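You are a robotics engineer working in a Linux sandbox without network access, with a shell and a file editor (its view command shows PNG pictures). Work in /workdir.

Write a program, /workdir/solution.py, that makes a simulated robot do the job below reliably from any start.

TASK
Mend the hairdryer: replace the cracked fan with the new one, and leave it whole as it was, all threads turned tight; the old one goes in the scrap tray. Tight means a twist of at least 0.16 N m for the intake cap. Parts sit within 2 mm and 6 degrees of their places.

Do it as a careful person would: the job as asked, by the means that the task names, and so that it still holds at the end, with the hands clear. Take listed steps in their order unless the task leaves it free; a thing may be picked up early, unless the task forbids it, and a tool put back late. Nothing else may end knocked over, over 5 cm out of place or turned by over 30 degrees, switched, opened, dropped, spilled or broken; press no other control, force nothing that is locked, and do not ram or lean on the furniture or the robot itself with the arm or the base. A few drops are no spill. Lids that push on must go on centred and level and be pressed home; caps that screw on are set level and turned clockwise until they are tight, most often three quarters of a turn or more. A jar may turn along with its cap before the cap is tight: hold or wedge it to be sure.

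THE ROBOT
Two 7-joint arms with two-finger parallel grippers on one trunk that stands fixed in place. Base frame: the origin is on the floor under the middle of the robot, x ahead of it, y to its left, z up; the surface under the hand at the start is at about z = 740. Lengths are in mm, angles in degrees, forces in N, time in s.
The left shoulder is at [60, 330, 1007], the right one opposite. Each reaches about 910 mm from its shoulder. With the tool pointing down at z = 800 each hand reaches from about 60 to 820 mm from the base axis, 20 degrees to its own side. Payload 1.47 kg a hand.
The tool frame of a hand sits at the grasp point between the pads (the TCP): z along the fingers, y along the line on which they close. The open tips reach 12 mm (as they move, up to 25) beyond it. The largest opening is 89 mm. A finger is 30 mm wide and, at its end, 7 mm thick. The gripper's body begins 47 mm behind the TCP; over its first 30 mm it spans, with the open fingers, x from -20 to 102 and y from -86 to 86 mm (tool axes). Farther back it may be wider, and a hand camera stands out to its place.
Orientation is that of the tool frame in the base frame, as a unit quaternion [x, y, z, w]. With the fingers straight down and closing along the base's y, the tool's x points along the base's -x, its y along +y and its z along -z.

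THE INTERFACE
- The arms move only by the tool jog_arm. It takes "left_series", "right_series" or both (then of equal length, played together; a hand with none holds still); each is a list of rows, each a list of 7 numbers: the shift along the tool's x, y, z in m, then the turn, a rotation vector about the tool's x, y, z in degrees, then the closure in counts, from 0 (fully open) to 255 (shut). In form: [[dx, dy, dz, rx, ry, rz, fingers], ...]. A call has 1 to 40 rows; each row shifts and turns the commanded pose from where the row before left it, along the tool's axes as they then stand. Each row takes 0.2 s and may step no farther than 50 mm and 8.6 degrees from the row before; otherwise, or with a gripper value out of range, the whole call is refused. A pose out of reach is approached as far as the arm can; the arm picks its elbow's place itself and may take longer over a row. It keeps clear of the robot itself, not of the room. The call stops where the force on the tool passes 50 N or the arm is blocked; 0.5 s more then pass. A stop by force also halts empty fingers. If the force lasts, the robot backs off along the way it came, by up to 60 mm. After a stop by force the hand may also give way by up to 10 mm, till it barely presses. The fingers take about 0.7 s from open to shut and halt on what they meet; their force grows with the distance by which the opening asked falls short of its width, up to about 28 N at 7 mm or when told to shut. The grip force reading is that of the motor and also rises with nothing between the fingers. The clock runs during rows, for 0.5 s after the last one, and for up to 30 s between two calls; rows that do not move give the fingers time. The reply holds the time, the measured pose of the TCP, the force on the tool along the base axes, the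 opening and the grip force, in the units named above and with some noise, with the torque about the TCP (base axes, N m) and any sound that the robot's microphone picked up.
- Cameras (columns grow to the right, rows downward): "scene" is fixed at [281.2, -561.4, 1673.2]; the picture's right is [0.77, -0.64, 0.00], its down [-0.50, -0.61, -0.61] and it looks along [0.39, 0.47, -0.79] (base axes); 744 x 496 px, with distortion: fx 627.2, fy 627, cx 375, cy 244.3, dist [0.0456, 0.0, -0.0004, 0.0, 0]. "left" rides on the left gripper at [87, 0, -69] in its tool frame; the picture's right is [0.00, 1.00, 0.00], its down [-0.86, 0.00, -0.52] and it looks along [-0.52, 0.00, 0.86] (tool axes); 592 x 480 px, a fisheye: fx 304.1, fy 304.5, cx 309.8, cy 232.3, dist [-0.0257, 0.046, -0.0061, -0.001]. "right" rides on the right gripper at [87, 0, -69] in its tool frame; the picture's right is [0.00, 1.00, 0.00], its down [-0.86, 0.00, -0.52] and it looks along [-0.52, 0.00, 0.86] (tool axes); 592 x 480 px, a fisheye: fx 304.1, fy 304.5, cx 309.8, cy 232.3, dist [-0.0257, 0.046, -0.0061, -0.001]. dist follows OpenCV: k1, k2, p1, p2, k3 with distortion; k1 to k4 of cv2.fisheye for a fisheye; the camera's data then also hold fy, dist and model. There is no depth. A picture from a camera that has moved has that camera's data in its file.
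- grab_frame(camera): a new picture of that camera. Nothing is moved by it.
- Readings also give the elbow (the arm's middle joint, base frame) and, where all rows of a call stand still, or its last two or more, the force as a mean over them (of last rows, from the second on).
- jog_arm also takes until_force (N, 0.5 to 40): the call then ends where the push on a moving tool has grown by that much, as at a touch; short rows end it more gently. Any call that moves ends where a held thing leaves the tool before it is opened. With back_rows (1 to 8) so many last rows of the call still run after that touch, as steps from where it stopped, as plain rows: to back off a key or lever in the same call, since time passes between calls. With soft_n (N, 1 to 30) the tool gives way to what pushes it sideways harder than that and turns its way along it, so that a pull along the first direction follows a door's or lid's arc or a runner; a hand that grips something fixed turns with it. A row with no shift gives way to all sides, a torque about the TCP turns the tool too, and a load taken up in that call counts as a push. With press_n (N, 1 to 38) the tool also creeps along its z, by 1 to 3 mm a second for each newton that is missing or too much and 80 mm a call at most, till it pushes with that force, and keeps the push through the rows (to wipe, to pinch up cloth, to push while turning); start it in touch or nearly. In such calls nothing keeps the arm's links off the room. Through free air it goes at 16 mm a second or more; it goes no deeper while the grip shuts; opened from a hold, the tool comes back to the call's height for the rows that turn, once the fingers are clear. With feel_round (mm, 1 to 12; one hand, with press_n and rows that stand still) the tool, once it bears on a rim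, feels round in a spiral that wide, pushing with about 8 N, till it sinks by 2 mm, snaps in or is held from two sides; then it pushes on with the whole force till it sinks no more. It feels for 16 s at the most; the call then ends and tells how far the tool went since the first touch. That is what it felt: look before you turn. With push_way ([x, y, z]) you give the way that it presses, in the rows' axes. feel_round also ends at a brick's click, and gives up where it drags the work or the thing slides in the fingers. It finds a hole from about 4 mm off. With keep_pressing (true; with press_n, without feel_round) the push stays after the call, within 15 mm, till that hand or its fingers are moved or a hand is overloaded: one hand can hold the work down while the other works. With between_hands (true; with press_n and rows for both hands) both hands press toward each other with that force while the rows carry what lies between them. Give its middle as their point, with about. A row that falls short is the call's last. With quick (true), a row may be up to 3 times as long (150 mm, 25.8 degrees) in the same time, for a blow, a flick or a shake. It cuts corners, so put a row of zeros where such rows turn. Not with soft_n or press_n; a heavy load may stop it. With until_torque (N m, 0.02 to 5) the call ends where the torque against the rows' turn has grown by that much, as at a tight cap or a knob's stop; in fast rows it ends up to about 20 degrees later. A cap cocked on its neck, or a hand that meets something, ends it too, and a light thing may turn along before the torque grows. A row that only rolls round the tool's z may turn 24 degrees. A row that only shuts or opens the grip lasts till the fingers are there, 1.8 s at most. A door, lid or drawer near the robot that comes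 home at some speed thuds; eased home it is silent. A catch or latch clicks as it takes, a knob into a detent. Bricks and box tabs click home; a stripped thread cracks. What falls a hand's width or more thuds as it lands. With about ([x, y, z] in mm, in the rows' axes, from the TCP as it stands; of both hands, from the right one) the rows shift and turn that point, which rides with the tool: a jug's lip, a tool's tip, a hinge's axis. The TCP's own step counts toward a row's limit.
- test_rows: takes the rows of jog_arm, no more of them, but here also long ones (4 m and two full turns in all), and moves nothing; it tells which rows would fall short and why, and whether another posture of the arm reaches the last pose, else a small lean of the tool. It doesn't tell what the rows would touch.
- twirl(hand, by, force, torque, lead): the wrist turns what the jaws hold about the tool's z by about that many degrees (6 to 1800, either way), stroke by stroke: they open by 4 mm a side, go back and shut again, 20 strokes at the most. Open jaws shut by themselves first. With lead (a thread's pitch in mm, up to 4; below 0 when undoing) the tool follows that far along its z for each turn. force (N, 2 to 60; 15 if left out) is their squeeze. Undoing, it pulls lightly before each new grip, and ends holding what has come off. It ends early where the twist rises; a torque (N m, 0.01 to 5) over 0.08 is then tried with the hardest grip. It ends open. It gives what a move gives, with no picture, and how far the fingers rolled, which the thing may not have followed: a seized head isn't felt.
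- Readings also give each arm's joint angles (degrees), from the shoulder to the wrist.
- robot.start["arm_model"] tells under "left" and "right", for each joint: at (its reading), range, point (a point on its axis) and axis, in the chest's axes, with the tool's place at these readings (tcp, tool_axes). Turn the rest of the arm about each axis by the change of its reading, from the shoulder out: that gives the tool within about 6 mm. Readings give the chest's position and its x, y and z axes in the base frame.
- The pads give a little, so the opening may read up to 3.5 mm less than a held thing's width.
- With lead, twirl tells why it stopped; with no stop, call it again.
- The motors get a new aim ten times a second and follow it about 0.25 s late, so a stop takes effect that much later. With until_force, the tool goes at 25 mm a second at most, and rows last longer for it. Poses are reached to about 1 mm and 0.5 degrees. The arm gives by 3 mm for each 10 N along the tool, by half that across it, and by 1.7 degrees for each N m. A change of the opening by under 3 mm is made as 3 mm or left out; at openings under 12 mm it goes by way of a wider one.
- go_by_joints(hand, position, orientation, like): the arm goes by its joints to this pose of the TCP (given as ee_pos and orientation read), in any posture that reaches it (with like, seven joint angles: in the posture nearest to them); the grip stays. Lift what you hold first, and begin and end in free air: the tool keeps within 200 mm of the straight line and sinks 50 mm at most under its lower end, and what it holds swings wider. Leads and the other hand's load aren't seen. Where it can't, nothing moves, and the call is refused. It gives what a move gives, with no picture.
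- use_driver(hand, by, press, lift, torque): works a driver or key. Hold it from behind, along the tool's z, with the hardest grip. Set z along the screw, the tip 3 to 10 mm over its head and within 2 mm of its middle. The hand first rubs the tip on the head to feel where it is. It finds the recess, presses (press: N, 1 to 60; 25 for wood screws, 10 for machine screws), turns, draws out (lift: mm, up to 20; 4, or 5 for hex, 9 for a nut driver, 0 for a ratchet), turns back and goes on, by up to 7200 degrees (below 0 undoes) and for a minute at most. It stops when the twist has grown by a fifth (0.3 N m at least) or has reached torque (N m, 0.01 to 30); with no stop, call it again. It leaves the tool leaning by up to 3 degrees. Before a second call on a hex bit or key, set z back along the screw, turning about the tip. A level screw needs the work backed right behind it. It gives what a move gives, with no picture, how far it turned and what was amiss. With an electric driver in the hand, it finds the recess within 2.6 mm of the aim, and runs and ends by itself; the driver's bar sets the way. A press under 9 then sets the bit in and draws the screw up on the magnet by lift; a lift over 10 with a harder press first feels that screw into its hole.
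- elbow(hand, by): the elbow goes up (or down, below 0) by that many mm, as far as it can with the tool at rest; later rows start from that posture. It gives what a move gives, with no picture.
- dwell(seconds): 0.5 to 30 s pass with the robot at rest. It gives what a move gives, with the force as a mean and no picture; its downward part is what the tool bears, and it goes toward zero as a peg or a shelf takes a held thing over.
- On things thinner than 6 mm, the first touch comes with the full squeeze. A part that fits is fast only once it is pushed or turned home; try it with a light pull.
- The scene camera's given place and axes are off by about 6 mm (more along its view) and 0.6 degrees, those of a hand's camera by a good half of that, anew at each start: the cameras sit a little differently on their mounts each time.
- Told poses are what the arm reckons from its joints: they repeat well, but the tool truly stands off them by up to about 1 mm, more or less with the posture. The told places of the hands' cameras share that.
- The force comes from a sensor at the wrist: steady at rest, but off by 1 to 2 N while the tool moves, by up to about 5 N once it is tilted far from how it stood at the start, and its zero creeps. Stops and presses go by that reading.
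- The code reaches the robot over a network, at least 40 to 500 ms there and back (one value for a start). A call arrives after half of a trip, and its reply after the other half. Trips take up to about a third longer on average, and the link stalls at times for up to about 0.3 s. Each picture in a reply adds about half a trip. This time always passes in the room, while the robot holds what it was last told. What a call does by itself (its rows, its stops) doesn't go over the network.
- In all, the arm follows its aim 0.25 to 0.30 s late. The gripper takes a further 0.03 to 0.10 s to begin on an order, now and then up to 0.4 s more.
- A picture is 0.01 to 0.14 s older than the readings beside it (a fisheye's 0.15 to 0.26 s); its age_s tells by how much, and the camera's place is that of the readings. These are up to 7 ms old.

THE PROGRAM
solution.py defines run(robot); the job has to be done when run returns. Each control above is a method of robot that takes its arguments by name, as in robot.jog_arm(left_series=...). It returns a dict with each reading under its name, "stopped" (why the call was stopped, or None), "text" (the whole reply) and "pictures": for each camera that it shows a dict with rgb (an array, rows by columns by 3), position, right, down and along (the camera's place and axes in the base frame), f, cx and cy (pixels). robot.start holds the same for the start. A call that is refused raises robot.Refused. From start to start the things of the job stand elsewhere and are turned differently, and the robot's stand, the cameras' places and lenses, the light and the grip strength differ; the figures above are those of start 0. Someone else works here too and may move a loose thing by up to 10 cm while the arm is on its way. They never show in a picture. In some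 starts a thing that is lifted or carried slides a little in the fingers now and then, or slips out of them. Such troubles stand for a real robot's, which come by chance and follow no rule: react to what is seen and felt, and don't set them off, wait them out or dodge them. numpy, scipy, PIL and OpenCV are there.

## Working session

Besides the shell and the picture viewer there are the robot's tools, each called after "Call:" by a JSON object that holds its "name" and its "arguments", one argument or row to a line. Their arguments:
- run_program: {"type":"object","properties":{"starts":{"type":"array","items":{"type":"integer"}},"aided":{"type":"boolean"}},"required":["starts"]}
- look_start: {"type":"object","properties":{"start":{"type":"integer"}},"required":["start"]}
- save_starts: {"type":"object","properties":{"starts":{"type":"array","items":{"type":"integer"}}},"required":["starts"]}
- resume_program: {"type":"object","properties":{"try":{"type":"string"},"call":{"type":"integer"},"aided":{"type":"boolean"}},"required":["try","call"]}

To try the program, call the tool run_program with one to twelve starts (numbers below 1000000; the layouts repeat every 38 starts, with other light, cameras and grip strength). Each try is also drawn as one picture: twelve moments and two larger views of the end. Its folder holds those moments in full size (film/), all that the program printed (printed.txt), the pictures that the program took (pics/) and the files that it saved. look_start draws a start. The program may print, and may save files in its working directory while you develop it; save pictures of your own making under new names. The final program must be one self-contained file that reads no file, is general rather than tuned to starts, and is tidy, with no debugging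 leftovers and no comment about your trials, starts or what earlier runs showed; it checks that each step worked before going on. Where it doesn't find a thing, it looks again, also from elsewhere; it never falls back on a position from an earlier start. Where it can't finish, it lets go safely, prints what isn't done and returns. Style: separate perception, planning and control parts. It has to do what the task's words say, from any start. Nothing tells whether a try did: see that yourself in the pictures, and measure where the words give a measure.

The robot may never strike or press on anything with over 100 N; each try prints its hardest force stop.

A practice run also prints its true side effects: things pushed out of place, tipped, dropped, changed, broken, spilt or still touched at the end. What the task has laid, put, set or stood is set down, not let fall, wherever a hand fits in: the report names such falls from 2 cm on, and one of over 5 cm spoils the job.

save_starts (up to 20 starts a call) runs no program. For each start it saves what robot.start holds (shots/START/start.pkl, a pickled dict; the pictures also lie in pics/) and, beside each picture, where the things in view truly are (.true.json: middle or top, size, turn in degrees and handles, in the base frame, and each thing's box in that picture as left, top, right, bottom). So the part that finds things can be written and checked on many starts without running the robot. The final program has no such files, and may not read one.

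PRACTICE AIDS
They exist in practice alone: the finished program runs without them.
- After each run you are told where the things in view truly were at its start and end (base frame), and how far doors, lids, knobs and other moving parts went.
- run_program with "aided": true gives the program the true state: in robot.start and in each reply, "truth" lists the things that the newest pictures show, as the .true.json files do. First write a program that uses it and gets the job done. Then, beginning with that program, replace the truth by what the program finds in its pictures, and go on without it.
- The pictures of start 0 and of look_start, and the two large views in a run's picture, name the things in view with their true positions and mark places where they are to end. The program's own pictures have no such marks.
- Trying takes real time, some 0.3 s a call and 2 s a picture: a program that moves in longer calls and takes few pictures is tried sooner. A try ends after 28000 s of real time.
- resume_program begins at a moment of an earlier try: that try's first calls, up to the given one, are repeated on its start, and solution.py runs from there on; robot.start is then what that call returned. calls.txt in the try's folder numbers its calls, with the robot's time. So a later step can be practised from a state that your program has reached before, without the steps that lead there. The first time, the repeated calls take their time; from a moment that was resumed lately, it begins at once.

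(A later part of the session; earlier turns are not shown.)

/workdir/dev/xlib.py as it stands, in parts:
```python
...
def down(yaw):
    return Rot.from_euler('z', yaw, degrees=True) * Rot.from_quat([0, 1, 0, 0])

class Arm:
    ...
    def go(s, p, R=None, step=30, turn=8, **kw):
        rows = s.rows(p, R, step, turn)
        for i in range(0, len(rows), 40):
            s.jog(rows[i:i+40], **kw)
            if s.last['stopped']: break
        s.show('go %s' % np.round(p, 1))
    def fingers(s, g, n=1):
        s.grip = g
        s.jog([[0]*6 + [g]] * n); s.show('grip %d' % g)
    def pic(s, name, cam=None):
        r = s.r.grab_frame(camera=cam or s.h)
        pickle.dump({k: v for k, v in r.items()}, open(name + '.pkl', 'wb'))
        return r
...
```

Call:
{"name": "run_program", "arguments": {
  "starts": [0],
  "aided": true
}}

```text
start 0: the program ran to its end; ended at 81 s after 14 calls; force stops 0; side effects: hd lid is still touched; picture: runs/003_start0/film.png
truly, at the start (base frame, mm): new fan middle [567.0, 68.0, 751.0], turned 18.0 degrees; intake cap middle [655.0, -50.0, 901.0], turned -90.0 degrees; scrap top [675.0, -360.0, 744.0], turned -90.0 degrees; sediment cartridge middle [405.0, -50.0, 782.0], turned -101.0 degrees
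truly, at the end (base frame, mm): new fan middle [567.0, 68.0, 751.0], turned 18.0 degrees; intake cap middle [655.0, -50.0, 912.0], turned -89.0 degrees; scrap top [675.0, -360.0, 744.0], turned -90.0 degrees; leaflet middle [911.0, -50.0, 873.0], turned -89.0 degrees; sediment cartridge middle [405.0, -50.0, 782.0], turned -101.0 degrees; scrap tray middle [675.0, -360.0, 754.0], turned -90.0 degrees
.9]
right_ee_pos: [654.8, -50.2, 920.3]
right_orientation: [0.0, 1.0, 0.002, -0.003]
right_wrist_force: [0.3, -0.2, -0.2]
right_mean force: [-0.08, -0.24, -0.11]
right_moment: [0.04, 0.03, 0.01]
right_opening: 56.9
right_grasp_force: 28.2
right_joint angles: [44.4, 45.1, -32.8, 65.3, 23.6, 76.0, -166.2]
right_elbow: [249.7, -182.9, 1183.0]
right joints allow a turn about the tool's z of: [350.0, -10.0]
chest position: [-0.2, 0.1, 1007.0]
chest axes: [[1.0, 0.0, 0.0], [0.0, 1.0, 0.0], [0.0, 0.0, 1.0]]
twirl t 57.8 p [654.5, -50.2, 923.0] e [  -0.23    0.   -179.66] F [0.2, -0.7, -0.4] M [0.11, 0.02, 0.01] open 70.8 gf 0.1 j [41.7, 43.4, -27.4, 65.9, 19.3, 74.8, 15.4] stop None pics []
t: 57.8
left_ee_pos: [330.2, 330.3, 1149.6]
left_orientation: [0.0, 1.0, 0.0, 0.0]
left_wrist_force: [0.1, 0.0, -0.2]
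left_mean force: [0.09, -0.02, -0.12]
left_moment: [0.0, 0.02, 0.0]
left_opening: 88.8
left_grasp_force: 0.0
left_joint angles: [45.4, -43.7, -24.8, 118.2, -17.2, 102.2, -156.8]
left_elbow: [-42.0, 465.0, 1251.9]
right_ee_pos: [654.5, -50.2, 923.0]
right_orientation: [1.0, 0.003, 0.0, -0.002]
right_wrist_force: [0.2, -0.7, -0.4]
right_mean force: [0.17, -0.49, -0.25]
right_moment: [0.11, 0.02, 0.01]
right_opening: 70.8
right_grasp_force: 0.1
right_joint angles: [41.7, 43.4, -27.4, 65.9, 19.3, 74.8, 15.4]
right_elbow: [251.8, -192.1, 1188.0]
chest position: [-0.2, 0.1, 1007.0]
chest axes: [[1.0, 0.0, 0.0], [0.0, 1.0, 0.0], [0.0, 0.0, 1.0]]
fingers rolled: -360.0
strokes: 4
twirl t 80.5 p [655.2, -49.6, 931.3] e [-0.11  0.    0.69] F [-0.1, -0.2, -0.3] M [0.03, -0.03, 0.01] open 56.9 gf 27.7 j [16.6, 41.6, 14.3, 64.4, -9.9, 75.2, -150.6] stop it has come off its thread and is still held pics []
t: 80.5
left_ee_pos: [330.2, 330.3, 1149.6]
left_orientation: [0.0, 1.0, 0.0, 0.0]
left_wrist_force: [0.1, -0.1, -0.4]
left_moment: [0.01, 0.02, 0.0]
left_opening: 88.8
left_grasp_force: 0.0
left_joint angles: [45.4, -43.7, -24.8, 118.2, -17.2, 102.2, -156.8]
left_elbow: [-42.0, 465.0, 1251.9]
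right_ee_pos: [655.2, -49.6, 931.3]
right_orientation: [-0.006, 1.0, -0.001, 0.0]
right_wrist_force: [-0.1, -0.2, -0.3]
right_moment: [0.03, -0.03, 0.01]
right_opening: 56.9
right_grasp_force: 27.7
right_joint angles: [16.6, 41.6, 14.3, 64.4, -9.9, 75.2, -150.6]
right_elbow: [279.0, -251.1, 1192.1]
chest position: [-0.2, 0.1, 1007.0]
chest axes: [[1.0, 0.0, 0.0], [0.0, 1.0, 0.0], [0.0, 0.0, 1.0]]
fingers rolled: -360.0
strokes: 3
stopped: it has come off its thread and is still held
```

```bash
cd /workdir; ls -R runs/003_start0 | head -60; cat runs/003_start0/calls.txt | cut -c1-200; grep -E '^(go|grip|twirl|\[)' runs/003_start0/printed.txt | cut -c1-400; sed -n 1,60p runs/003_start0/printed.txt | grep -v left_ | cut -c1-300 | sed -n 4,40p
```

```text
runs/003_start0:
a0.pkl
a1.pkl
a2.pkl
calls.txt
film
film.png
pics
printed.txt
s0.pkl
solution.py
t0.pkl
t1.pkl

runs/003_start0/film:
00_0s.png
01_5s.png
02_5s.png
03_12s.png
04_12s.png
05_58s.png
06_58s.png
07_80s.png
08_80s.png
09_81s.png
10_81s.png
11_81s.png

runs/003_start0/pics:
000_left.json
000_left.png
000_right.json
000_right.png
000_scene.json
000_scene.png
004_right.json
004_right.png
006_right.json
006_right.png
009_right.json
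009_right.png
014_right.json
014_right.png
017_right.json
017_right.png
018_scene.json
018_scene.png
1 2.0 s jog_arm
2 5.2 s jog_arm
3 5.4 s grab_frame
4 6.9 s jog_arm
5 7.1 s grab_frame
6 8.0 s jog_arm
7 9.7 s jog_arm
8 9.8 s grab_frame
9 11.7 s jog_arm
10 57.8 s twirl
11 58.0 s grab_frame
12 80.5 s twirl
13 80.7 s grab_frame
14 80.9 s grab_frame
[{'name': 'new fan', 'centre': [567.0, 68.0, 751.0], 'size': [38.0, 38.0, 22.0], 'yaw': 18.0, 'tilt': 0, 'foot_top_z': [740.0, 762.0]}, {'name': 'intake cap', 'centre': [655.0, -50.0, 901.0], 'size': [57.0, 57.0, 72.0], 'yaw': -90.0, 'tilt': 0, 'foot_top_z': [865.0, 937.0]}, {'name': 'scrap', 'top': [675.0, -360.0, 744.0], 'size': [144.0, 114.0], 'yaw': -90.0}, {'name': 'sediment cartridge', 'cent
go [ 330  330 1150] t 2.0 p [330.0, 330.6, 1149.3] e [-0.23 -0.   -0.11] F [0.0, 0.3, -0.1] M [-0.04, -0.01, 0.0] open 88.8 gf 0.0 j [45.4, -43.8, -24.9, 118.3, -17.2, 102.2, -156.9] stop None pics []
go [ 635.  -50. 1060.] t 5.2 p [634.9, -49.7, 1059.3] e [-0.11  0.    0.  ] F [0.2, -0.2, -0.4] M [0.03, 0.02, -0.01] open 88.8 gf 0.0 j [39.4, 43.4, -31.7, 43.0, 21.2, 97.7, -161.8] stop None pics []
go [655. -50. 980.] t 6.9 p [654.8, -49.8, 979.9] e [-0.11  0.    0.  ] F [0.0, -0.1, -0.4] M [0.02, 0.0, 0.0] open 88.8 gf 0.1 j [42.9, 45.1, -34.4, 55.4, 23.6, 85.5, -164.9] stop None pics []
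go [655. -50. 980.] t 8.0 p [654.8, -49.8, 980.3] e [-0.11  0.    0.  ] F [0.1, 0.1, 0.1] M [-0.01, 0.01, 0.0] open 88.8 gf 0.1 j [43.0, 45.0, -34.5, 55.5, 23.6, 85.4, -164.9] stop None pics []
go [655. -50. 920.] t 9.7 p [654.6, -50.0, 919.8] e [-0.11  0.    0.  ] F [-0.2, -0.6, -0.3] M [0.08, -0.03, 0.01] open 88.8 gf 0.0 j [44.8, 45.0, -33.0, 65.7, 23.4, 75.6, -166.0] stop None pics []
grip 255 t 11.7 p [654.8, -50.2, 920.3] e [0.23 0.34 0.  ] F [0.3, -0.2, -0.2] M [0.04, 0.03, 0.01] open 56.9 gf 28.2 j [44.4, 45.1, -32.8, 65.3, 23.6, 76.0, -166.2] stop None pics []
twirl t 57.8 p [654.5, -50.2, 923.0] e [  -0.23    0.   -179.66] F [0.2, -0.7, -0.4] M [0.11, 0.02, 0.01] open 70.8 gf 0.1 j [41.7, 43.4, -27.4, 65.9, 19.3, 74.8, 15.4] stop None pics []
twirl t 80.5 p [655.2, -49.6, 931.3] e [-0.11  0.    0.69] F [-0.1, -0.2, -0.3] M [0.03, -0.03, 0.01] open 56.9 gf 27.7 j [16.6, 41.6, 14.3, 64.4, -9.9, 75.2, -150.6] stop it has come off its thread and is still held pics []
t: 5.2
right_ee_pos: [634.9, -49.7, 1059.3]
right_orientation: [0.0, 1.0, -0.001, 0.0]
right_wrist_force: [0.2, -0.2, -0.4]
right_moment: [0.03, 0.02, -0.01]
right_opening: 88.8
right_grasp_force: 0.0
right_joint angles: [39.4, 43.4, -31.7, 43.0, 21.2, 97.7, -161.8]
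right_elbow: [257.8, -202.9, 1189.1]
right joints allow a turn about the tool's z of: [340.0, -10.0]
chest position: [-0.1, 0.1, 1007.0]
chest axes: [[1.0, 0.0, -0.0001], [0.0, 1.0, 0.0], [0.0001, 0.0, 1.0]]
taken dict_keys(['stopped', 'text', 'taken', 'truth', 'pictures']) dict_keys(['position', 'right', 'down', 'along', 'f', 'cx', 'cy', 'fy', 'dist', 'model', 'age_s', 'rgb'])
go [655. -50. 980.] t 6.9 p [654.8, -49.8, 979.9] e [-0.11  0.    0.  ] F [0.0, -0.1, -0.4] M [0.02, 0.0, 0.0] open 88.8 gf 0.1 j [42.9, 45.1, -34.4, 55.4, 23.6, 85.5, -164.9] stop None pics []
go [655. -50. 980.] t 8.0 p [654.8, -49.8, 980.3] e [-0.11  0.    0.  ] F [0.1, 0.1, 0.1] M [-0.01, 0.01, 0.0] open 88.8 gf 0.1 j [43.0, 45.0, -34.5, 55.5, 23.6, 85.4, -164.9] stop None pics []
go [655. -50. 920.] t 9.7 p [654.6, -50.0, 919.8] e [-0.11  0.    0.  ] F [-0.2, -0.6, -0.3] M [0.08, -0.03, 0.01] open 88.8 gf 0.0 j [44.8, 45.0, -33.0, 65.7, 23.4, 75.6, -166.0] stop None pics []
grip 255 t 11.7 p [654.8, -50.2, 920.3] e [0.23 0.34 0.  ] F [0.3, -0.2, -0.2] M [0.04, 0.03, 0.01] open 56.9 gf 28.2 j [44.4, 45.1, -32.8, 65.3, 23.6, 76.0, -166.2] stop None pics []
t: 11.7
right_ee_pos: [654.8, -50.2, 920.3]
right_orientation: [0.0, 1.0, 0.002, -0.003]
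right_wrist_force: [0.3, -0.2, -0.2]
right_mean force: [-0.08, -0.24, -0.11]
right_moment: [0.04, 0.03, 0.01]
right_opening: 56.9
right_grasp_force: 28.2
right_joint angles: [44.4, 45.1, -32.8, 65.3, 23.6, 76.0, -166.2]
right_elbow: [249.7, -182.9, 1183.0]
right joints allow a turn about the tool's z of: [350.0, -10.0]
chest position: [-0.2, 0.1, 1007.0]
chest axes: [[1.0, 0.0, 0.0], [0.0, 1.0, 0.0], [0.0, 0.0, 1.0]]
twirl t 57.8 p [654.5, -50.2, 923.0] e [  -0.23    0.   -179.66] F [0.2, -0.7, -0.4] M [0.11, 0.02, 0.01] open 70.8 gf 0.1 j [41.7, 43.4, -27.4, 65.9, 19.3, 74.8, 15.4] stop None pics []
t: 57.8
```

View /workdir/runs/003_start0/film.png

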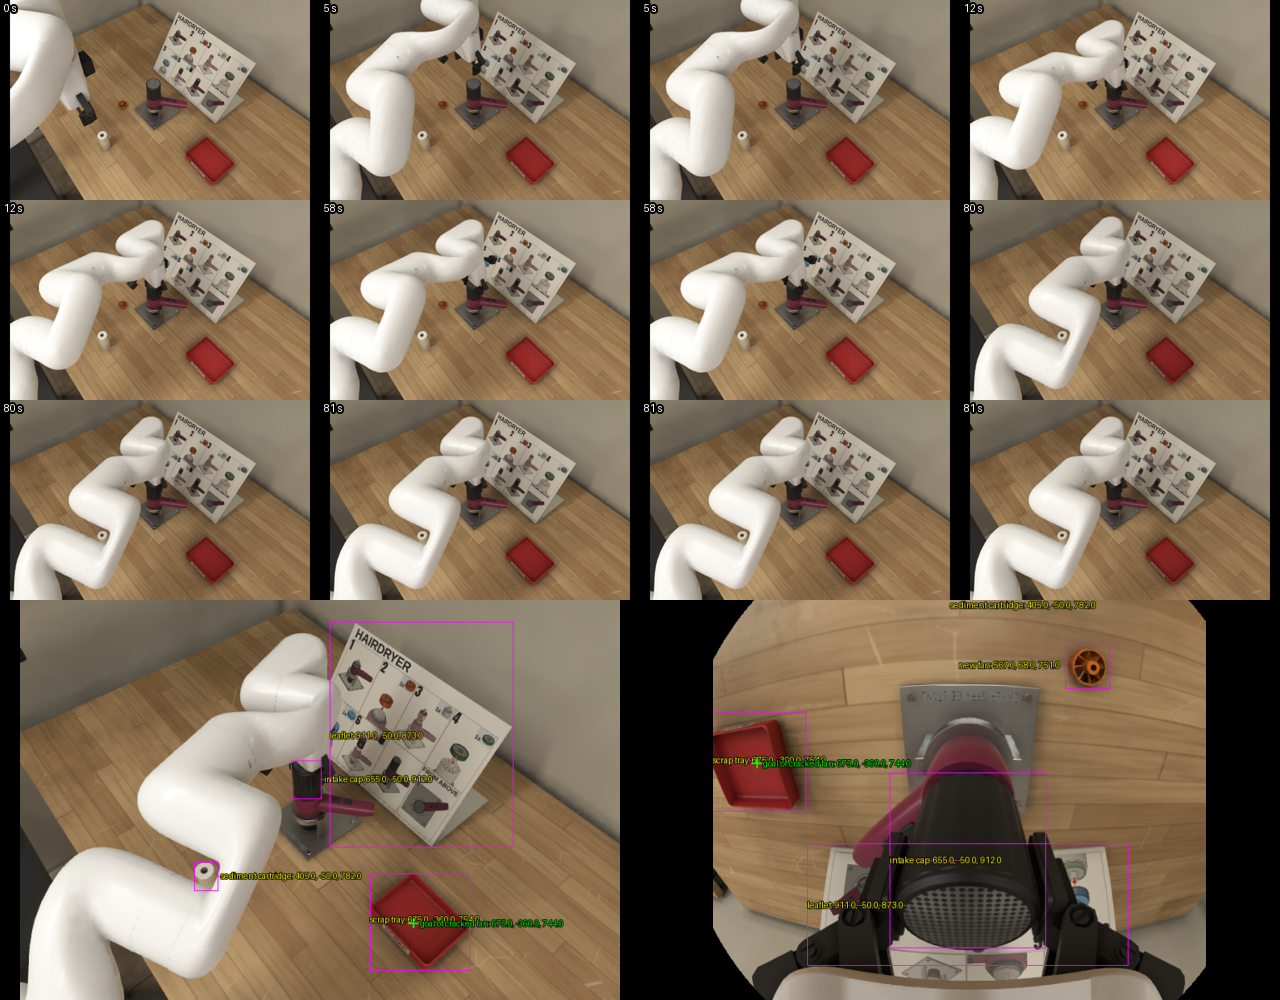

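```bash
cd /workdir/dev; cat > e2.py <<'E'
def run(robot):
    a = Arm(robot, 'right'); a.grip = 255
    c = np.array([655., -50])
    a.go([*c, 1020], down(0), step=10); a.pic('b0')
    a.go([540, -220, 1020], down(0))
    a.go([540, -220, 805], down(0))
    a.go([540, -220, 785], down(0), step=2, until_force=4); a.pic('b1')
    a.fingers(0)
    a.go([540, -220, 900], down(0)); a.pic('b2')
    a.go([540, -220, 1020], down(0))
    a.go([*c, 1020], down(0)); r = a.pic('b3'); print(r['truth'])
    a.go([*c, 960], down(0)); a.pic('b4')
    a.go([c[0]+45, c[1], 965], down(0)); a.pic('b5')
    a.go([c[0]-60, c[1], 965], down(0))
    a.go([c[0]-60, c[1], 900], Rot.from_euler('y', -25, degrees=True) * down(0)); r = a.pic('b6'); print(r['truth'])
    a.go([c[0]-60, c[1], 1000], down(0))
E
cat xlib.py e2.py > ../solution.py
cat > mont.py <<'E'
import sys,pickle,cv2,numpy as np
d=sys.argv[1]; names=sys.argv[2:]
ims=[]
for n in names:
    r=pickle.load(open(f'{d}/{n}.pkl','rb'))
    im=list(r['pictures'].values())[0]['rgb'][:,:,::-1].copy()
    im=cv2.resize(im,(592,480)); cv2.putText(im,n,(5,20),0,0.7,(0,255,255),2); ims.append(im)
w=3 if len(ims)>4 else 2
while len(ims)%w: ims.append(ims[0]*0)
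cv2.imwrite('/tmp/m.png',np.vstack([np.hstack(ims[i:i+w]) for i in range(0,len(ims),w)]))
E
```

```text
(no output)
```

Call:
{"name": "resume_program", "arguments": {
  "try": "003_start0",
  "call": 12,
  "aided": true
}}

```text
start 0: the program ran to its end; ended at 108 s after 20 calls; force stops 0; side effects: none; picture: runs/004_start0/film.png
truly, at the start (base frame, mm): new fan middle [567.0, 68.0, 751.0], turned 18.0 degrees; intake cap middle [655.0, -50.0, 901.0], turned -90.0 degrees; scrap top [675.0, -360.0, 744.0], turned -90.0 degrees; sediment cartridge middle [405.0, -50.0, 782.0], turned -101.0 degrees
truly, at the end (base frame, mm): new fan middle [567.0, 68.0, 751.0], turned 18.0 degrees; fan guard middle [655.0, -50.0, 900.0], turned -90.0 degrees; lint screen middle [655.0, -50.0, 910.0], turned -90.0 degrees; air filter middle [655.0, -50.0, 922.0], turned -90.0 degrees; intake cap middle [541.0, -220.0, 776.0], turned -90.0 degrees; scrap top [675.0, -360.0, 744.0], turned -90.0 degrees; sediment cartridge middle [405.0, -50.0, 782.0], turned -101.0 degrees; leaflet middle [911.0, -50.0, 873.0], turned -89.0 degrees; scrap tray middle [675.0, -360.0, 754.0], turned -90.0 degrees
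name': 'sediment cartridge', 'centre': [405.0, -50.0, 782.0], 'size': [36.0, 36.0, 85.0], 'yaw': -101.0, 'tilt': 0, 'foot_top_z': [740.0, 825.0]}, {'name': 'scrap tray', 'centre': [675.0, -360.0, 754.0], 'size': [150.0, 120.0, 28.0], 'yaw': -90.0, 'tilt': 0, 'foot_top_z': [740.0, 768.0]}]
go [655. -50. 960.] t 99.1 p [655.4, -50.3, 960.5] e [-0.11  0.23  0.11] F [-0.6, -0.4, 0.1] M [0.07, -0.07, 0.02] open 88.8 gf 0.1 j [15.3, 42.1, 17.6, 59.3, -11.8, 80.4, -149.6] stop None pics []
go [700. -50. 965.] t 100.6 p [694.9, -51.0, 963.8] e [-0.11 -0.46 -0.23] F [0.3, -0.6, -0.3] M [0.09, 0.05, 0.0] open 88.8 gf 0.0 j [21.1, 63.1, 14.8, 20.5, -13.5, 96.5, -153.6] stop None pics []
go [595. -50. 965.] t 103.3 p [594.7, -49.3, 964.9] e [0.23 0.23 0.23] F [-0.3, -0.5, 0.0] M [0.08, -0.05, 0.01] open 88.8 gf 0.1 j [17.4, 27.3, 13.5, 81.5, -6.1, 72.1, -148.8] stop None pics []
go [595. -50. 900.] t 105.7 p [594.4, -50.6, 900.1] e [ -0.25 -25.07   0.05] F [-0.2, -0.3, 0.1] M [0.05, -0.02, 0.02] open 88.8 gf 0.0 j [23.7, 17.3, 6.5, 113.9, -29.3, 30.0, -127.3] stop None pics []
[{'name': 'new fan', 'centre': [567.0, 68.0, 751.0], 'size': [38.0, 38.0, 22.0], 'yaw': 18.0, 'tilt': 0, 'foot_top_z': [740.0, 762.0]}, {'name': 'fan guard', 'centre': [655.0, -50.0, 900.0], 'size': [47.0, 47.0, 53.0], 'yaw': -90.0, 'tilt': 0, 'foot_top_z': [874.0, 927.0]}, {'name': 'lint screen', 'centre': [655.0, -50.0, 910.0], 'size': [41.0, 41.0, 10.0], 'yaw': -90.0, 'tilt': 0, 'foot_top_z': [905.0, 915.0]}, {'name': 'air filter', 'centre': [655.0, -50.0, 922.0], 'size': [41.0, 41.0, 15.0], 'yaw': -90.0, 'tilt': 0, 'foot_top_z': [915.0, 930.0]}, {'name': 'intake cap', 'centre': [541.0, -220.0, 776.0], 'size': [57.0, 57.0, 72.0], 'yaw': -90.0, 'tilt': 0, 'foot_top_z': [740.0, 811.0]}, {'name': 'scrap', 'top':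 [675.0, -360.0, 744.0], 'size': [144.0, 114.0], 'yaw': -90.0}, {'name': 'sediment cartridge', 'centre': [405.0, -50.0, 782.0], 'size': [36.0, 36.0, 85.0], 'yaw': -101.0, 'tilt': 0, 'foot_top_z': [740.0, 825.0]}, {'name': 'leaflet', 'centre': [911.0, -50.0, 873.0], 'size': [420.0, 193.0, 265.0], 'yaw': -89.0, 'tilt': 0, 'foot_top_z': [740.0, 1005.0]}, {'name': 'scrap tray', 'centre': [675.0, -360.0, 754.0], 'size': [150.0, 120.0, 28.0], 'yaw': -90.0, 'tilt': 0, 'foot_top_z': [740.0, 768.0]}]
go [ 595.  -50. 1000.] t 107.6 p [595.2, -50.5, 999.4] e [ 0.34  0.11 -0.11] F [-0.4, -0.1, 0.0] M [0.01, -0.06, 0.0] open 88.8 gf 0.0 j [17.2, 26.8, 14.0, 76.6, -6.1, 77.4, -148.8] stop None pics []
```

```bash
cd /workdir; grep -E '^(go|grip|twirl)' runs/004_start0/printed.txt | cut -c1-220 | head -9; python3 dev/mont.py runs/004_start0 b0 b1 b3 b4 b5 b6; tail -8 runs/004_start0/calls.txt
```

```text
go [ 655.  -50. 1020.] t 83.0 p [655.0, -50.7, 1019.9] e [-0.11 -0.11  0.11] F [-0.2, -0.4, -0.5] M [0.06, -0.02, 0.01] open 56.9 gf 28.2 j [18.7, 44.1, 14.5, 45.3, -10.1, 91.4, -151.2] stop None pics []
go [ 540 -220 1020] t 85.3 p [539.2, -220.2, 1020.0] e [0.   0.23 0.11] F [-0.9, -0.2, -0.2] M [0.04, -0.1, 0.01] open 56.9 gf 28.2 j [0.0, 2.8, 13.2, 104.9, -0.6, 72.5, -166.8] stop None pics []
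go [ 540 -220  805] t 87.8 p [541.1, -219.5, 805.0] e [ 0.11  0.   -0.34] F [-0.1, -0.1, -0.5] M [0.02, -0.02, 0.01] open 56.9 gf 27.9 j [1.0, 18.6, 12.2, 122.7, -6.0, 39.2, -162.5] stop None pics []
go [ 540 -220  785] t 89.9 p [540.7, -220.0, 795.5] e [0.   0.   0.11] F [0.1, -0.6, 0.2] M [0.04, 0.03, 0.01] open 56.9 gf 27.3 j [1.0, 19.8, 12.1, 122.9, -6.6, 37.9, -162.5] stop stopped in row 8 (right hand): the forc
grip 0 t 91.2 p [540.7, -219.9, 795.5] e [0.   0.   0.11] F [0.2, -0.4, -0.2] M [0.06, 0.02, 0.01] open 88.8 gf 0.1 j [1.0, 19.8, 12.1, 122.9, -6.6, 37.8, -162.5] stop None pics []
go [ 540 -220  900] t 92.8 p [538.8, -219.9, 899.7] e [-0.   -0.11  0.11] F [-0.1, -0.3, -0.2] M [0.05, -0.03, 0.01] open 88.8 gf 0.1 j [-0.7, 8.6, 14.1, 118.4, -2.6, 53.2, -165.3] stop None pics []
go [ 540 -220 1020] t 94.7 p [540.5, -219.9, 1020.0] e [0.   0.   0.11] F [0.2, -0.5, -0.4] M [0.08, 0.02, 0.01] open 88.8 gf 0.1 j [-0.9, 2.9, 14.2, 104.9, -0.7, 72.2, -166.6] stop None pics []
go [ 655.  -50. 1020.] t 97.5 p [656.4, -50.4, 1020.2] e [-0.    0.11 -0.34] F [0.1, -0.3, -0.4] M [0.05, 0.0, 0.0] open 88.8 gf 0.1 j [17.9, 45.4, 16.9, 43.3, -11.9, 92.5, -150.1] stop None pics []
go [655. -50. 960.] t 99.1 p [655.4, -50.3, 960.5] e [-0.11  0.23  0.11] F [-0.6, -0.4, 0.1] M [0.07, -0.07, 0.02] open 88.8 gf 0.1 j [15.3, 42.1, 17.6, 59.3, -11.8, 80.4, -149.6] stop None pics []
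25 99.1 s jog_arm
26 99.3 s grab_frame
27 100.6 s jog_arm
28 100.7 s grab_frame
29 103.3 s jog_arm
30 105.7 s jog_arm
31 105.9 s grab_frame
32 107.6 s jog_arm
```

View /tmp/m.png

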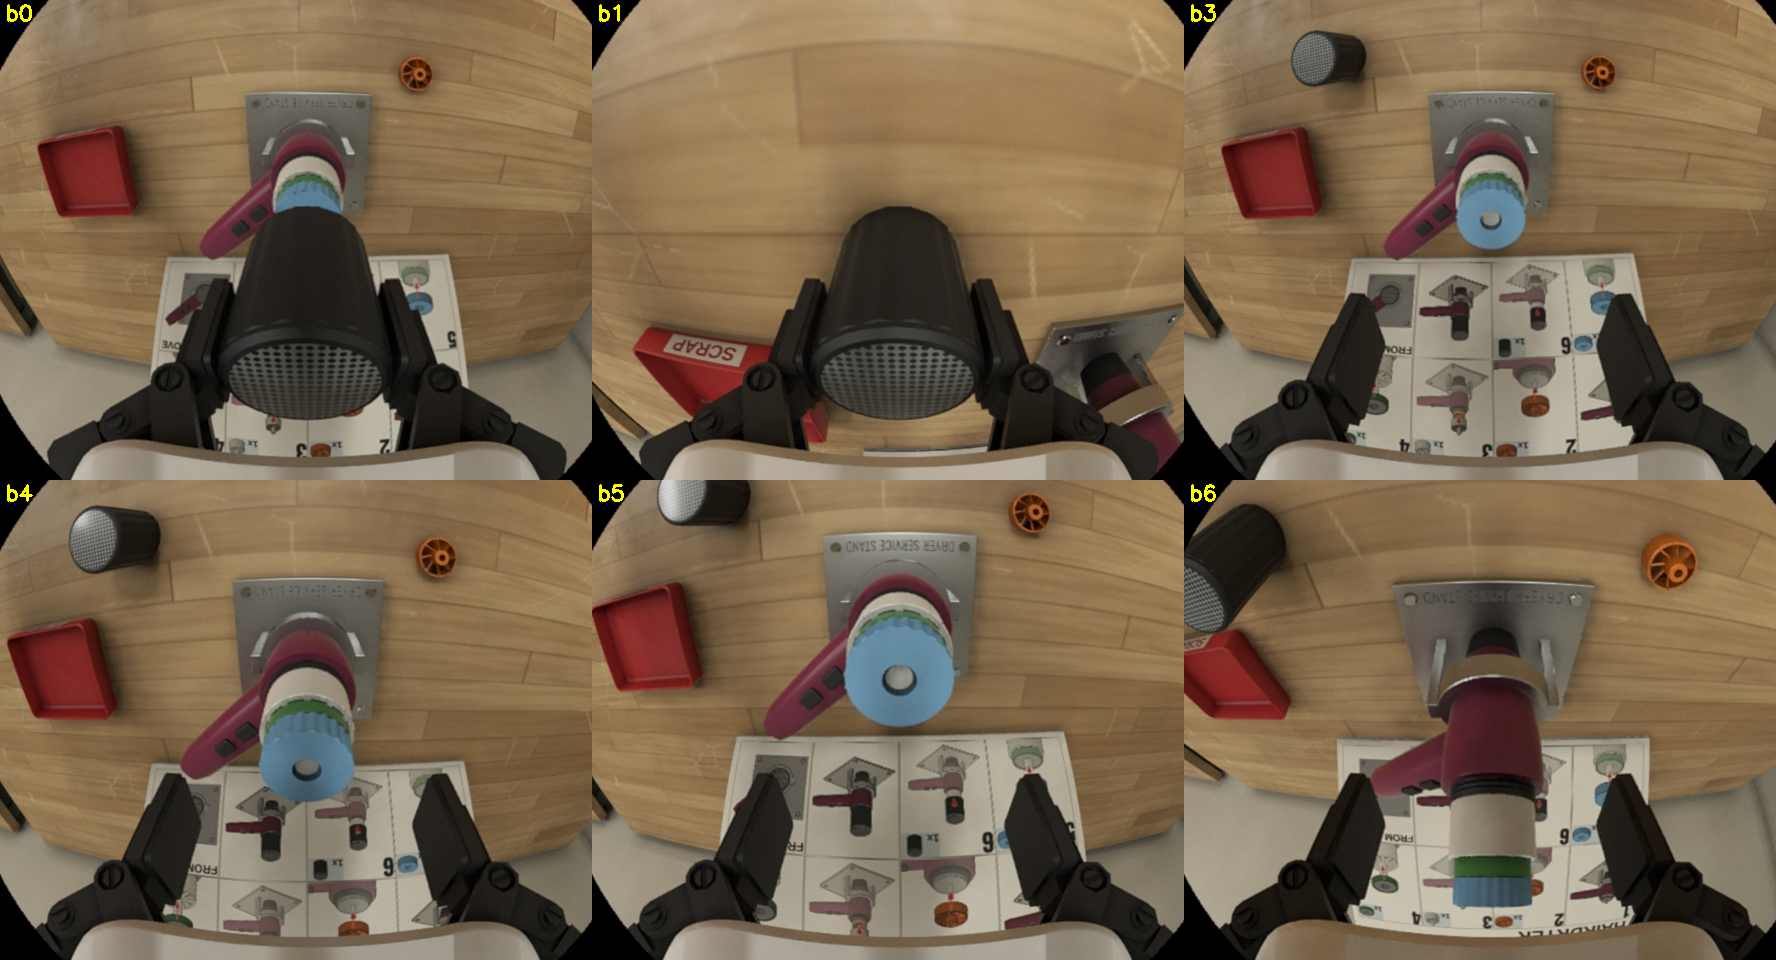

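```bash
cd /workdir/dev; cat > e3.py <<'E'
def T(r):
    print('   TRUTH', [(t['name'], t.get('centre'), t['size'], t['yaw'], t.get('tilt'), t.get('foot_top_z')) for t in r['truth'] if t['name'] not in ('scrap','scrap tray','leaflet','sediment cartridge')])
def run(robot):
    a = Arm(robot, 'right'); a.grip = 0
    c = np.array([655., -50])
    a.go([*c, 1000], down(0))
    a.fingers(60)
    a.go([*c, 940], down(0))
    a.go([*c, 899], down(0), step=5, until_force=5); T(a.pic('c0'))
    a.go([*c, 899], down(0))
    a.fingers(255); T(a.pic('c1'))
    for z in (901, 903, 906, 910):
        a.go([*c, z], down(0), step=1)
    T(a.pic('c2'))
    a.go([*c, 970], down(0), step=5);T(a.pic('c3'))
    a.go([560, -130, 970], down(0), step=15)
    a.go([500, -130, 970], down(0), step=15)
    a.go([500, -130, 775], down(0), step=15)
    a.go([500, -130, 755], down(0), step=1, until_force=3); T(a.pic('c4'))
    a.fingers(40)
    a.go([500, -130, 850], down(0)); T(a.pic('c5'))
    a.go([500, -130, 970], down(0))
    a.go([*c, 970], down(0)); T(a.pic('c6'))
    a.go([*c, 930], down(0)); T(a.pic('c7'))
    a.go([c[0]+40, c[1], 930], down(0)); T(a.pic('c8'))
    a.go([c[0]-60, c[1], 930], down(0))
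    a.go([c[0]-30, c[1], 885], Rot.from_euler('y', -35, degrees=True) * down(0)); T(a.pic('c9'))
    a.go([c[0]-60, c[1], 950], down(0))
E
cat xlib.py e3.py > ../solution.py
```

```text
(no output)
```

Call:
{"name": "resume_program", "arguments": {
  "try": "004_start0",
  "call": 32,
  "aided": true
}}

```text
start 0: the program ran to its end; ended at 154 s after 34 calls; force stops 0; side effects: none; picture: runs/005_start0/film.png
truly, at the start (base frame, mm): new fan middle [567.0, 68.0, 751.0], turned 18.0 degrees; intake cap middle [655.0, -50.0, 901.0], turned -90.0 degrees; scrap top [675.0, -360.0, 744.0], turned -90.0 degrees; sediment cartridge middle [405.0, -50.0, 782.0], turned -101.0 degrees
truly, at the end (base frame, mm): new fan middle [567.0, 68.0, 751.0], turned 18.0 degrees; fan guard middle [501.0, -130.0, 766.0], turned -90.0 degrees; lint screen middle [501.0, -130.0, 776.0], turned -90.0 degrees; air filter middle [501.0, -130.0, 788.0], turned -90.0 degrees; intake cap middle [541.0, -220.0, 776.0], turned -90.0 degrees; cracked fan middle [655.0, -50.0, 890.0], turned -90.0 degrees; scrap top [675.0, -360.0, 744.0], turned -90.0 degrees; sediment cartridge middle [405.0, -50.0, 782.0], turned -101.0 degrees; leaflet middle [911.0, -50.0, 873.0], turned -89.0 degrees; scrap tray middle [675.0, -360.0, 754.0], turned -90.0 degrees
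] e [-0.   -0.34  0.11] F [-0.1, 0.1, 0.2] M [-0.01, -0.03, 0.0] open 74.9 gf 0.1 j [15.9, 41.2, 15.3, 65.5, -10.5, 74.3, -149.7] stop None pics []
   TRUTH [('new fan', [567.0, 68.0, 751.0], [38.0, 38.0, 22.0], 18.0, 0, [740.0, 762.0]), ('fan guard', [501.0, -130.0, 766.0], [47.0, 47.0, 53.0], -90.0, 0, [740.0, 793.0]), ('lint screen', [501.0, -130.0, 776.0], [41.0, 41.0, 10.0], -90.0, 0, [771.0, 781.0]), ('air filter', [501.0, -130.0, 788.0], [41.0, 41.0, 15.0], -90.0, 0, [781.0, 796.0]), ('intake cap', [541.0, -220.0, 776.0], [57.0, 57.0, 72.0], -90.0, 0, [740.0, 811.0]), ('cracked fan', [655.0, -50.0, 890.0], [38.0, 38.0, 22.0], -90.0, 0, [879.0, 901.0])]
go [695. -50. 930.] t 148.0 p [694.8, -49.5, 930.6] e [ 0.23  0.34 -0.34] F [-0.2, -0.1, 0.1] M [0.03, -0.03, 0.0] open 74.9 gf 0.1 j [18.5, 55.8, 14.1, 39.7, -11.4, 85.5, -152.2] stop None pics []
   TRUTH [('new fan', [567.0, 68.0, 751.0], [38.0, 38.0, 22.0], 18.0, 0, [740.0, 762.0]), ('fan guard', [501.0, -130.0, 766.0], [47.0, 47.0, 53.0], -90.0, 0, [740.0, 793.0]), ('lint screen', [501.0, -130.0, 776.0], [41.0, 41.0, 10.0], -90.0, 0, [771.0, 781.0]), ('air filter', [501.0, -130.0, 788.0], [41.0, 41.0, 15.0], -90.0, 0, [781.0, 796.0]), ('intake cap', [541.0, -220.0, 776.0], [57.0, 57.0, 72.0], -90.0, 0, [740.0, 811.0]), ('cracked fan', [655.0, -50.0, 890.0], [38.0, 38.0, 22.0], -90.0, 0, [879.0, 901.0])]
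go [595. -50. 930.] t 149.8 p [594.9, -50.9, 928.9] e [-0.34 -0.34  0.12] F [-0.5, -0.2, 0.1] M [0.06, -0.07, 0.01] open 74.9 gf 0.1 j [14.0, 28.5, 17.6, 86.2, -9.6, 66.5, -146.7] stop None pics []
go [625. -50. 885.] t 151.6 p [625.2, -49.7, 884.5] e [  0.05 -34.69   0.22] F [-0.4, 0.0, -0.1] M [0.0, -0.06, 0.0] open 74.9 gf 0.0 j [29.4, 21.7, -2.3, 113.4, -47.9, 19.6, -110.6] stop None pics []
   TRUTH [('new fan', [567.0, 68.0, 751.0], [38.0, 38.0, 22.0], 18.0, 0, [740.0, 762.0]), ('fan guard', [501.0, -130.0, 766.0], [47.0, 47.0, 53.0], -90.0, 0, [740.0, 793.0]), ('lint screen', [501.0, -130.0, 776.0], [41.0, 41.0, 10.0], -90.0, 0, [771.0, 781.0]), ('air filter', [501.0, -130.0, 788.0], [41.0, 41.0, 15.0], -90.0, 0, [781.0, 796.0]), ('intake cap', [541.0, -220.0, 776.0], [57.0, 57.0, 72.0], -90.0, 0, [740.0, 811.0]), ('cracked fan', [655.0, -50.0, 890.0], [38.0, 38.0, 22.0], -90.0, 0, [879.0, 901.0])]
go [595. -50. 950.] t 153.5 p [594.4, -49.6, 949.9] e [0.23 0.11 0.  ] F [-0.1, -0.3, -0.2] M [0.05, -0.02, 0.0] open 74.9 gf 0.1 j [15.4, 27.7, 15.9, 83.6, -7.6, 69.7, -147.9] stop None pics []
```

```bash
cd /workdir; sed -E 's/ j \[[^]]*\]//; s/ pics \[\]//' runs/005_start0/printed.txt | cut -c1-520; python3 dev/mont.py runs/005_start0 c1 c3 c5 c7 c8 c9; tail -3 runs/005_start0/calls.txt
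```

```text
go [ 655.  -50. 1000.] t 108.8 p [655.2, -49.2, 1002.2] e [ 0.   -0.34  0.  ] F [-0.1, 0.1, 0.9] M [0.0, -0.02, 0.0] open 88.8 gf 0.1 stop None
grip 60 t 109.9 p [655.1, -49.8, 1000.6] e [-0.23 -0.11  0.  ] F [-0.4, -0.3, -0.2] M [0.04, -0.06, 0.01] open 67.9 gf 0.1 stop None
go [655. -50. 940.] t 112.1 p [655.2, -50.1, 941.5] e [ 0.11 -0.23 -0.  ] F [-0.4, -0.4, -0.3] M [0.06, -0.06, 0.0] open 67.9 gf 0.0 stop None
go [655. -50. 899.] t 114.8 p [655.3, -49.6, 898.7] e [0.11 0.   0.  ] F [-0.3, -0.6, -0.2] M [0.1, -0.04, 0.01] open 67.9 gf 0.1 stop None
   TRUTH [('new fan', [567.0, 68.0, 751.0], [38.0, 38.0, 22.0], 18.0, 0, [740.0, 762.0]), ('fan guard', [655.0, -50.0, 900.0], [47.0, 47.0, 53.0], -90.0, 0, [874.0, 927.0]), ('lint screen', [655.0, -50.0, 910.0], [41.0, 41.0, 10.0], -90.0, 0, [905.0, 915.0]), ('air filter', [655.0, -50.0, 922.0], [41.0, 41.0, 15.0], -90.0, 0, [915.0, 930.0]), ('intake cap', [541.0, -220.0, 776.0], [57.0, 57.0, 72.0], -90.0, 0, [740.0, 811.0]), ('cracked fan', [655.0, -50.0, 890.0], [38.0, 38.0, 22.0], -90.0, 0, [879.0, 901.0])]
go [655. -50. 899.] t 115.9 p [654.5, -50.3, 899.6] e [0.11 0.   0.  ] F [-0.2, -0.4, -0.1] M [0.05, -0.03, 0.01] open 67.9 gf 0.0 stop None
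grip 255 t 117.7 p [654.9, -49.3, 899.5] e [-0.34  0.34 -0.  ] F [-0.3, -0.6, 0.2] M [0.06, -0.04, 0.0] open 46.8 gf 28.0 stop None
   TRUTH [('new fan', [567.0, 68.0, 751.0], [38.0, 38.0, 22.0], 18.0, 0, [740.0, 762.0]), ('fan guard', [656.0, -50.0, 901.0], [47.0, 47.0, 53.0], -90.0, 0, [874.0, 927.0]), ('lint screen', [656.0, -50.0, 910.0], [41.0, 41.0, 10.0], -90.0, 0, [905.0, 915.0]), ('air filter', [656.0, -50.0, 923.0], [41.0, 41.0, 15.0], -90.0, 0, [915.0, 930.0]), ('intake cap', [541.0, -220.0, 776.0], [57.0, 57.0, 72.0], -90.0, 0, [740.0, 811.0]), ('cracked fan', [655.0, -50.0, 890.0], [38.0, 38.0, 22.0], -90.0, 0, [879.0, 901.0])]
go [655. -50. 901.] t 119.0 p [654.8, -51.1, 900.3] e [0.11 0.   0.  ] F [-0.4, 0.2, -0.4] M [0.03, -0.03, 0.0] open 46.8 gf 27.6 stop None
go [655. -50. 903.] t 120.3 p [655.1, -49.9, 902.3] e [0.   0.11 0.  ] F [-2.7, -1.4, -0.4] M [0.01, -0.04, 0.02] open 46.8 gf 27.1 stop None
go [655. -50. 906.] t 121.8 p [655.4, -49.8, 906.7] e [0.11 0.   0.  ] F [-0.3, -0.4, -0.4] M [0.07, -0.04, 0.0] open 46.8 gf 28.1 stop None
go [655. -50. 910.] t 123.2 p [655.5, -49.6, 909.3] e [0.11 0.   0.  ] F [-0.3, -0.4, -0.5] M [0.06, -0.05, 0.0] open 46.8 gf 28.3 stop None
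   TRUTH [('new fan', [567.0, 68.0, 751.0], [38.0, 38.0, 22.0], 18.0, 0, [740.0, 762.0]), ('fan guard', [656.0, -50.0, 910.0], [47.0, 47.0, 53.0], -90.0, 1, [884.0, 937.0]), ('lint screen', [656.0, -50.0, 920.0], [41.0, 41.0, 10.0], -90.0, 1, [915.0, 925.0]), ('air filter', [656.0, -50.0, 932.0], [41.0, 41.0, 15.0], -90.0, 1, [925.0, 940.0]), ('intake cap', [541.0, -220.0, 776.0], [57.0, 57.0, 72.0], -90.0, 0, [740.0, 811.0]), ('cracked fan', [655.0, -50.0, 890.0], [38.0, 38.0, 22.0], -90.0, 0, [879.0, 901.0])]
go [655. -50. 970.] t 126.9 p [654.7, -49.7, 970.9] e [-0.11 -0.23  0.  ] F [0.6, -0.9, -0.9] M [0.13, 0.06, 0.0] open 46.8 gf 28.0 stop None
   TRUTH [('new fan', [567.0, 68.0, 751.0], [38.0, 38.0, 22.0], 18.0, 0, [740.0, 762.0]), ('fan guard', [655.0, -49.0, 972.0], [47.0, 47.0, 53.0], -90.0, 1, [946.0, 999.0]), ('lint screen', [655.0, -49.0, 982.0], [41.0, 41.0, 10.0], -90.0, 1, [977.0, 987.0]), ('air filter', [655.0, -49.0, 994.0], [41.0, 41.0, 15.0], -90.0, 1, [987.0, 1002.0]), ('intake cap', [541.0, -220.0, 776.0], [57.0, 57.0, 72.0], -90.0, 0, [740.0, 811.0]), ('cracked fan', [655.0, -50.0, 890.0], [38.0, 38.0, 22.0], -90.0, 0, [879.0, 901.0])]
go [ 560 -130  970] t 129.6 p [560.2, -130.2, 969.6] e [ 0.11 -0.    0.11] F [-0.4, -0.3, -0.6] M [0.05, -0.05, 0.01] open 46.8 gf 27.8 stop None
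go [ 500 -130  970] t 131.4 p [500.1, -129.7, 971.3] e [-0.23  0.11  0.11] F [0.0, -0.6, -0.3] M [0.07, 0.02, 0.01] open 46.8 gf 27.6 stop None
go [ 500 -130  775] t 134.9 p [500.4, -129.8, 774.4] e [ 0.11 -0.    0.23] F [-0.2, -0.1, -0.3] M [0.02, -0.03, 0.0] open 46.8 gf 28.0 stop None
go [ 500 -130  755] t 138.1 p [500.3, -129.6, 765.6] e [ 0.11  0.   -0.34] F [-0.2, -0.4, 0.0] M [0.05, -0.03, 0.01] open 46.8 gf 27.6 stop stopped in row 12 (right hand): the force on the tool changed by as much as was asked; the commanded pose now lies on the row's line, as far along as the tool got
   TRUTH [('new fan', [567.0, 68.0, 751.0], [38.0, 38.0, 22.0], 18.0, 0, [740.0, 762.0]), ('fan guard', [501.0, -130.0, 767.0], [47.0, 47.0, 53.0], -90.0, 0, [740.0, 793.0]), ('lint screen', [501.0, -130.0, 776.0], [41.0, 41.0, 10.0], -90.0, 0, [771.0, 781.0]), ('air filter', [501.0, -130.0, 789.0], [41.0, 41.0, 15.0], -90.0, 0, [781.0, 796.0]), ('intake cap', [541.0, -220.0, 776.0], [57.0, 57.0, 72.0], -90.0, 0, [740.0, 811.0])]
grip 40 t 139.6 p [500.3, -129.6, 765.6] e [ 0.11  0.   -0.34] F [-0.2, -0.3, 0.0] M [0.05, -0.03, 0.01] open 74.9 gf 0.2 stop None
go [ 500 -130  850] t 141.6 p [499.6, -129.2, 849.3] e [ 0.11 -0.23  0.11] F [-0.5, -0.2, -0.1] M [0.03, -0.07, 0.01] open 74.9 gf 0.0 stop None
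   TRUTH [('new fan', [567.0, 68.0, 751.0], [38.0, 38.0, 22.0], 18.0, 0, [740.0, 762.0]), ('fan guard', [501.0, -130.0, 766.0], [47.0, 47.0, 53.0], -90.0, 0, [740.0, 793.0]), ('lint screen', [501.0, -130.0, 776.0], [41.0, 41.0, 10.0], -90.0, 0, [771.0, 781.0]), ('air filter', [501.0, -130.0, 788.0], [41.0, 41.0, 15.0], -90.0, 0, [781.0, 796.0]), ('intake cap', [541.0, -220.0, 776.0], [57.0, 57.0, 72.0], -90.0, 0, [740.0, 811.0])]
go [ 500 -130  970] t 143.5 p [500.5, -130.2, 969.0] e [-0.23 -0.11  0.11] F [-0.4, -0.2, -0.4] M [0.02, -0.06, 0.0] open 74.9 gf 0.1 stop None
go [655. -50. 970.] t 145.4 p [656.1, -50.4, 970.3] e [0.   0.46 0.  ] F [-0.2, -0.3, 0.1] M [0.05, -0.03, 0.0] open 74.9 gf 0.0 stop None
   TRUTH [('new fan', [567.0, 68.0, 751.0], [38.0, 38.0, 22.0], 18.0, 0, [740.0, 762.0]), ('fan guard', [501.0, -130.0, 766.0], [47.0, 47.0, 53.0], -90.0, 0, [740.0, 793.0]), ('lint screen', [501.0, -130.0, 776.0], [41.0, 41.0, 10.0], -90.0, 0, [771.0, 781.0]), ('air filter', [501.0, -130.0, 788.0], [41.0, 41.0, 15.0], -90.0, 0, [781.0, 796.0]), ('intake cap', [541.0, -220.0, 776.0], [57.0, 57.0, 72.0], -90.0, 0, [740.0, 811.0]), ('cracked fan', [655.0, -50.0, 890.0], [38.0, 38.0, 22.0], -90.0, 0, [879.0, 901.0])]
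go [655. -50. 930.] t 146.7 p [654.7, -49.9, 929.9] e [-0.   -0.34  0.11] F [-0.1, 0.1, 0.2] M [-0.01, -0.03, 0.0] open 74.9 gf 0.1 stop None
   TRUTH [('new fan', [567.0, 68.0, 751.0], [38.0, 38.0, 22.0], 18.0, 0, [740.0, 762.0]), ('fan guard', [501.0, -130.0, 766.0], [47.0, 47.0, 53.0], -90.0, 0, [740.0, 793.0]), ('lint screen', [501.0, -130.0, 776.0], [41.0, 41.0, 10.0], -90.0, 0, [771.0, 781.0]), ('air filter', [501.0, -130.0, 788.0], [41.0, 41.0, 15.0], -90.0, 0, [781.0, 796.0]), ('intake cap', [541.0, -220.0, 776.0], [57.0, 57.0, 72.0], -90.0, 0, [740.0, 811.0]), ('cracked fan', [655.0, -50.0, 890.0], [38.0, 38.0, 22.0], -90.0, 0, [879.0, 901.0])]
go [695. -50. 930.] t 148.0 p [694.8, -49.5, 930.6] e [ 0.23  0.34 -0.34] F [-0.2, -0.1, 0.1] M [0.03, -0.03, 0.0] open 74.9 gf 0.1 stop None
   TRUTH [('new fan', [567.0, 68.0, 751.0], [38.0, 38.0, 22.0], 18.0, 0, [740.0, 762.0]), ('fan guard', [501.0, -130.0, 766.0], [47.0, 47.0, 53.0], -90.0, 0, [740.0, 793.0]), ('lint screen', [501.0, -130.0, 776.0], [41.0, 41.0, 10.0], -90.0, 0, [771.0, 781.0]), ('air filter', [501.0, -130.0, 788.0], [41.0, 41.0, 15.0], -90.0, 0, [781.0, 796.0]), ('intake cap', [541.0, -220.0, 776.0], [57.0, 57.0, 72.0], -90.0, 0, [740.0, 811.0]), ('cracked fan', [655.0, -50.0, 890.0], [38.0, 38.0, 22.0], -90.0, 0, [879.0, 901.0])]
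go [595. -50. 930.] t 149.8 p [594.9, -50.9, 928.9] e [-0.34 -0.34  0.12] F [-0.5, -0.2, 0.1] M [0.06, -0.07, 0.01] open 74.9 gf 0.1 stop None
go [625. -50. 885.] t 151.6 p [625.2, -49.7, 884.5] e [  0.05 -34.69   0.22] F [-0.4, 0.0, -0.1] M [0.0, -0.06, 0.0] open 74.9 gf 0.0 stop None
   TRUTH [('new fan', [567.0, 68.0, 751.0], [38.0, 38.0, 22.0], 18.0, 0, [740.0, 762.0]), ('fan guard', [501.0, -130.0, 766.0], [47.0, 47.0, 53.0], -90.0, 0, [740.0, 793.0]), ('lint screen', [501.0, -130.0, 776.0], [41.0, 41.0, 10.0], -90.0, 0, [771.0, 781.0]), ('air filter', [501.0, -130.0, 788.0], [41.0, 41.0, 15.0], -90.0, 0, [781.0, 796.0]), ('intake cap', [541.0, -220.0, 776.0], [57.0, 57.0, 72.0], -90.0, 0, [740.0, 811.0]), ('cracked fan', [655.0, -50.0, 890.0], [38.0, 38.0, 22.0], -90.0, 0, [879.0, 901.0])]
go [595. -50. 950.] t 153.5 p [594.4, -49.6, 949.9] e [0.23 0.11 0.  ] F [-0.1, -0.3, -0.2] M [0.05, -0.02, 0.0] open 74.9 gf 0.1 stop None
64 151.6 s jog_arm
65 151.8 s grab_frame
66 153.5 s jog_arm
```

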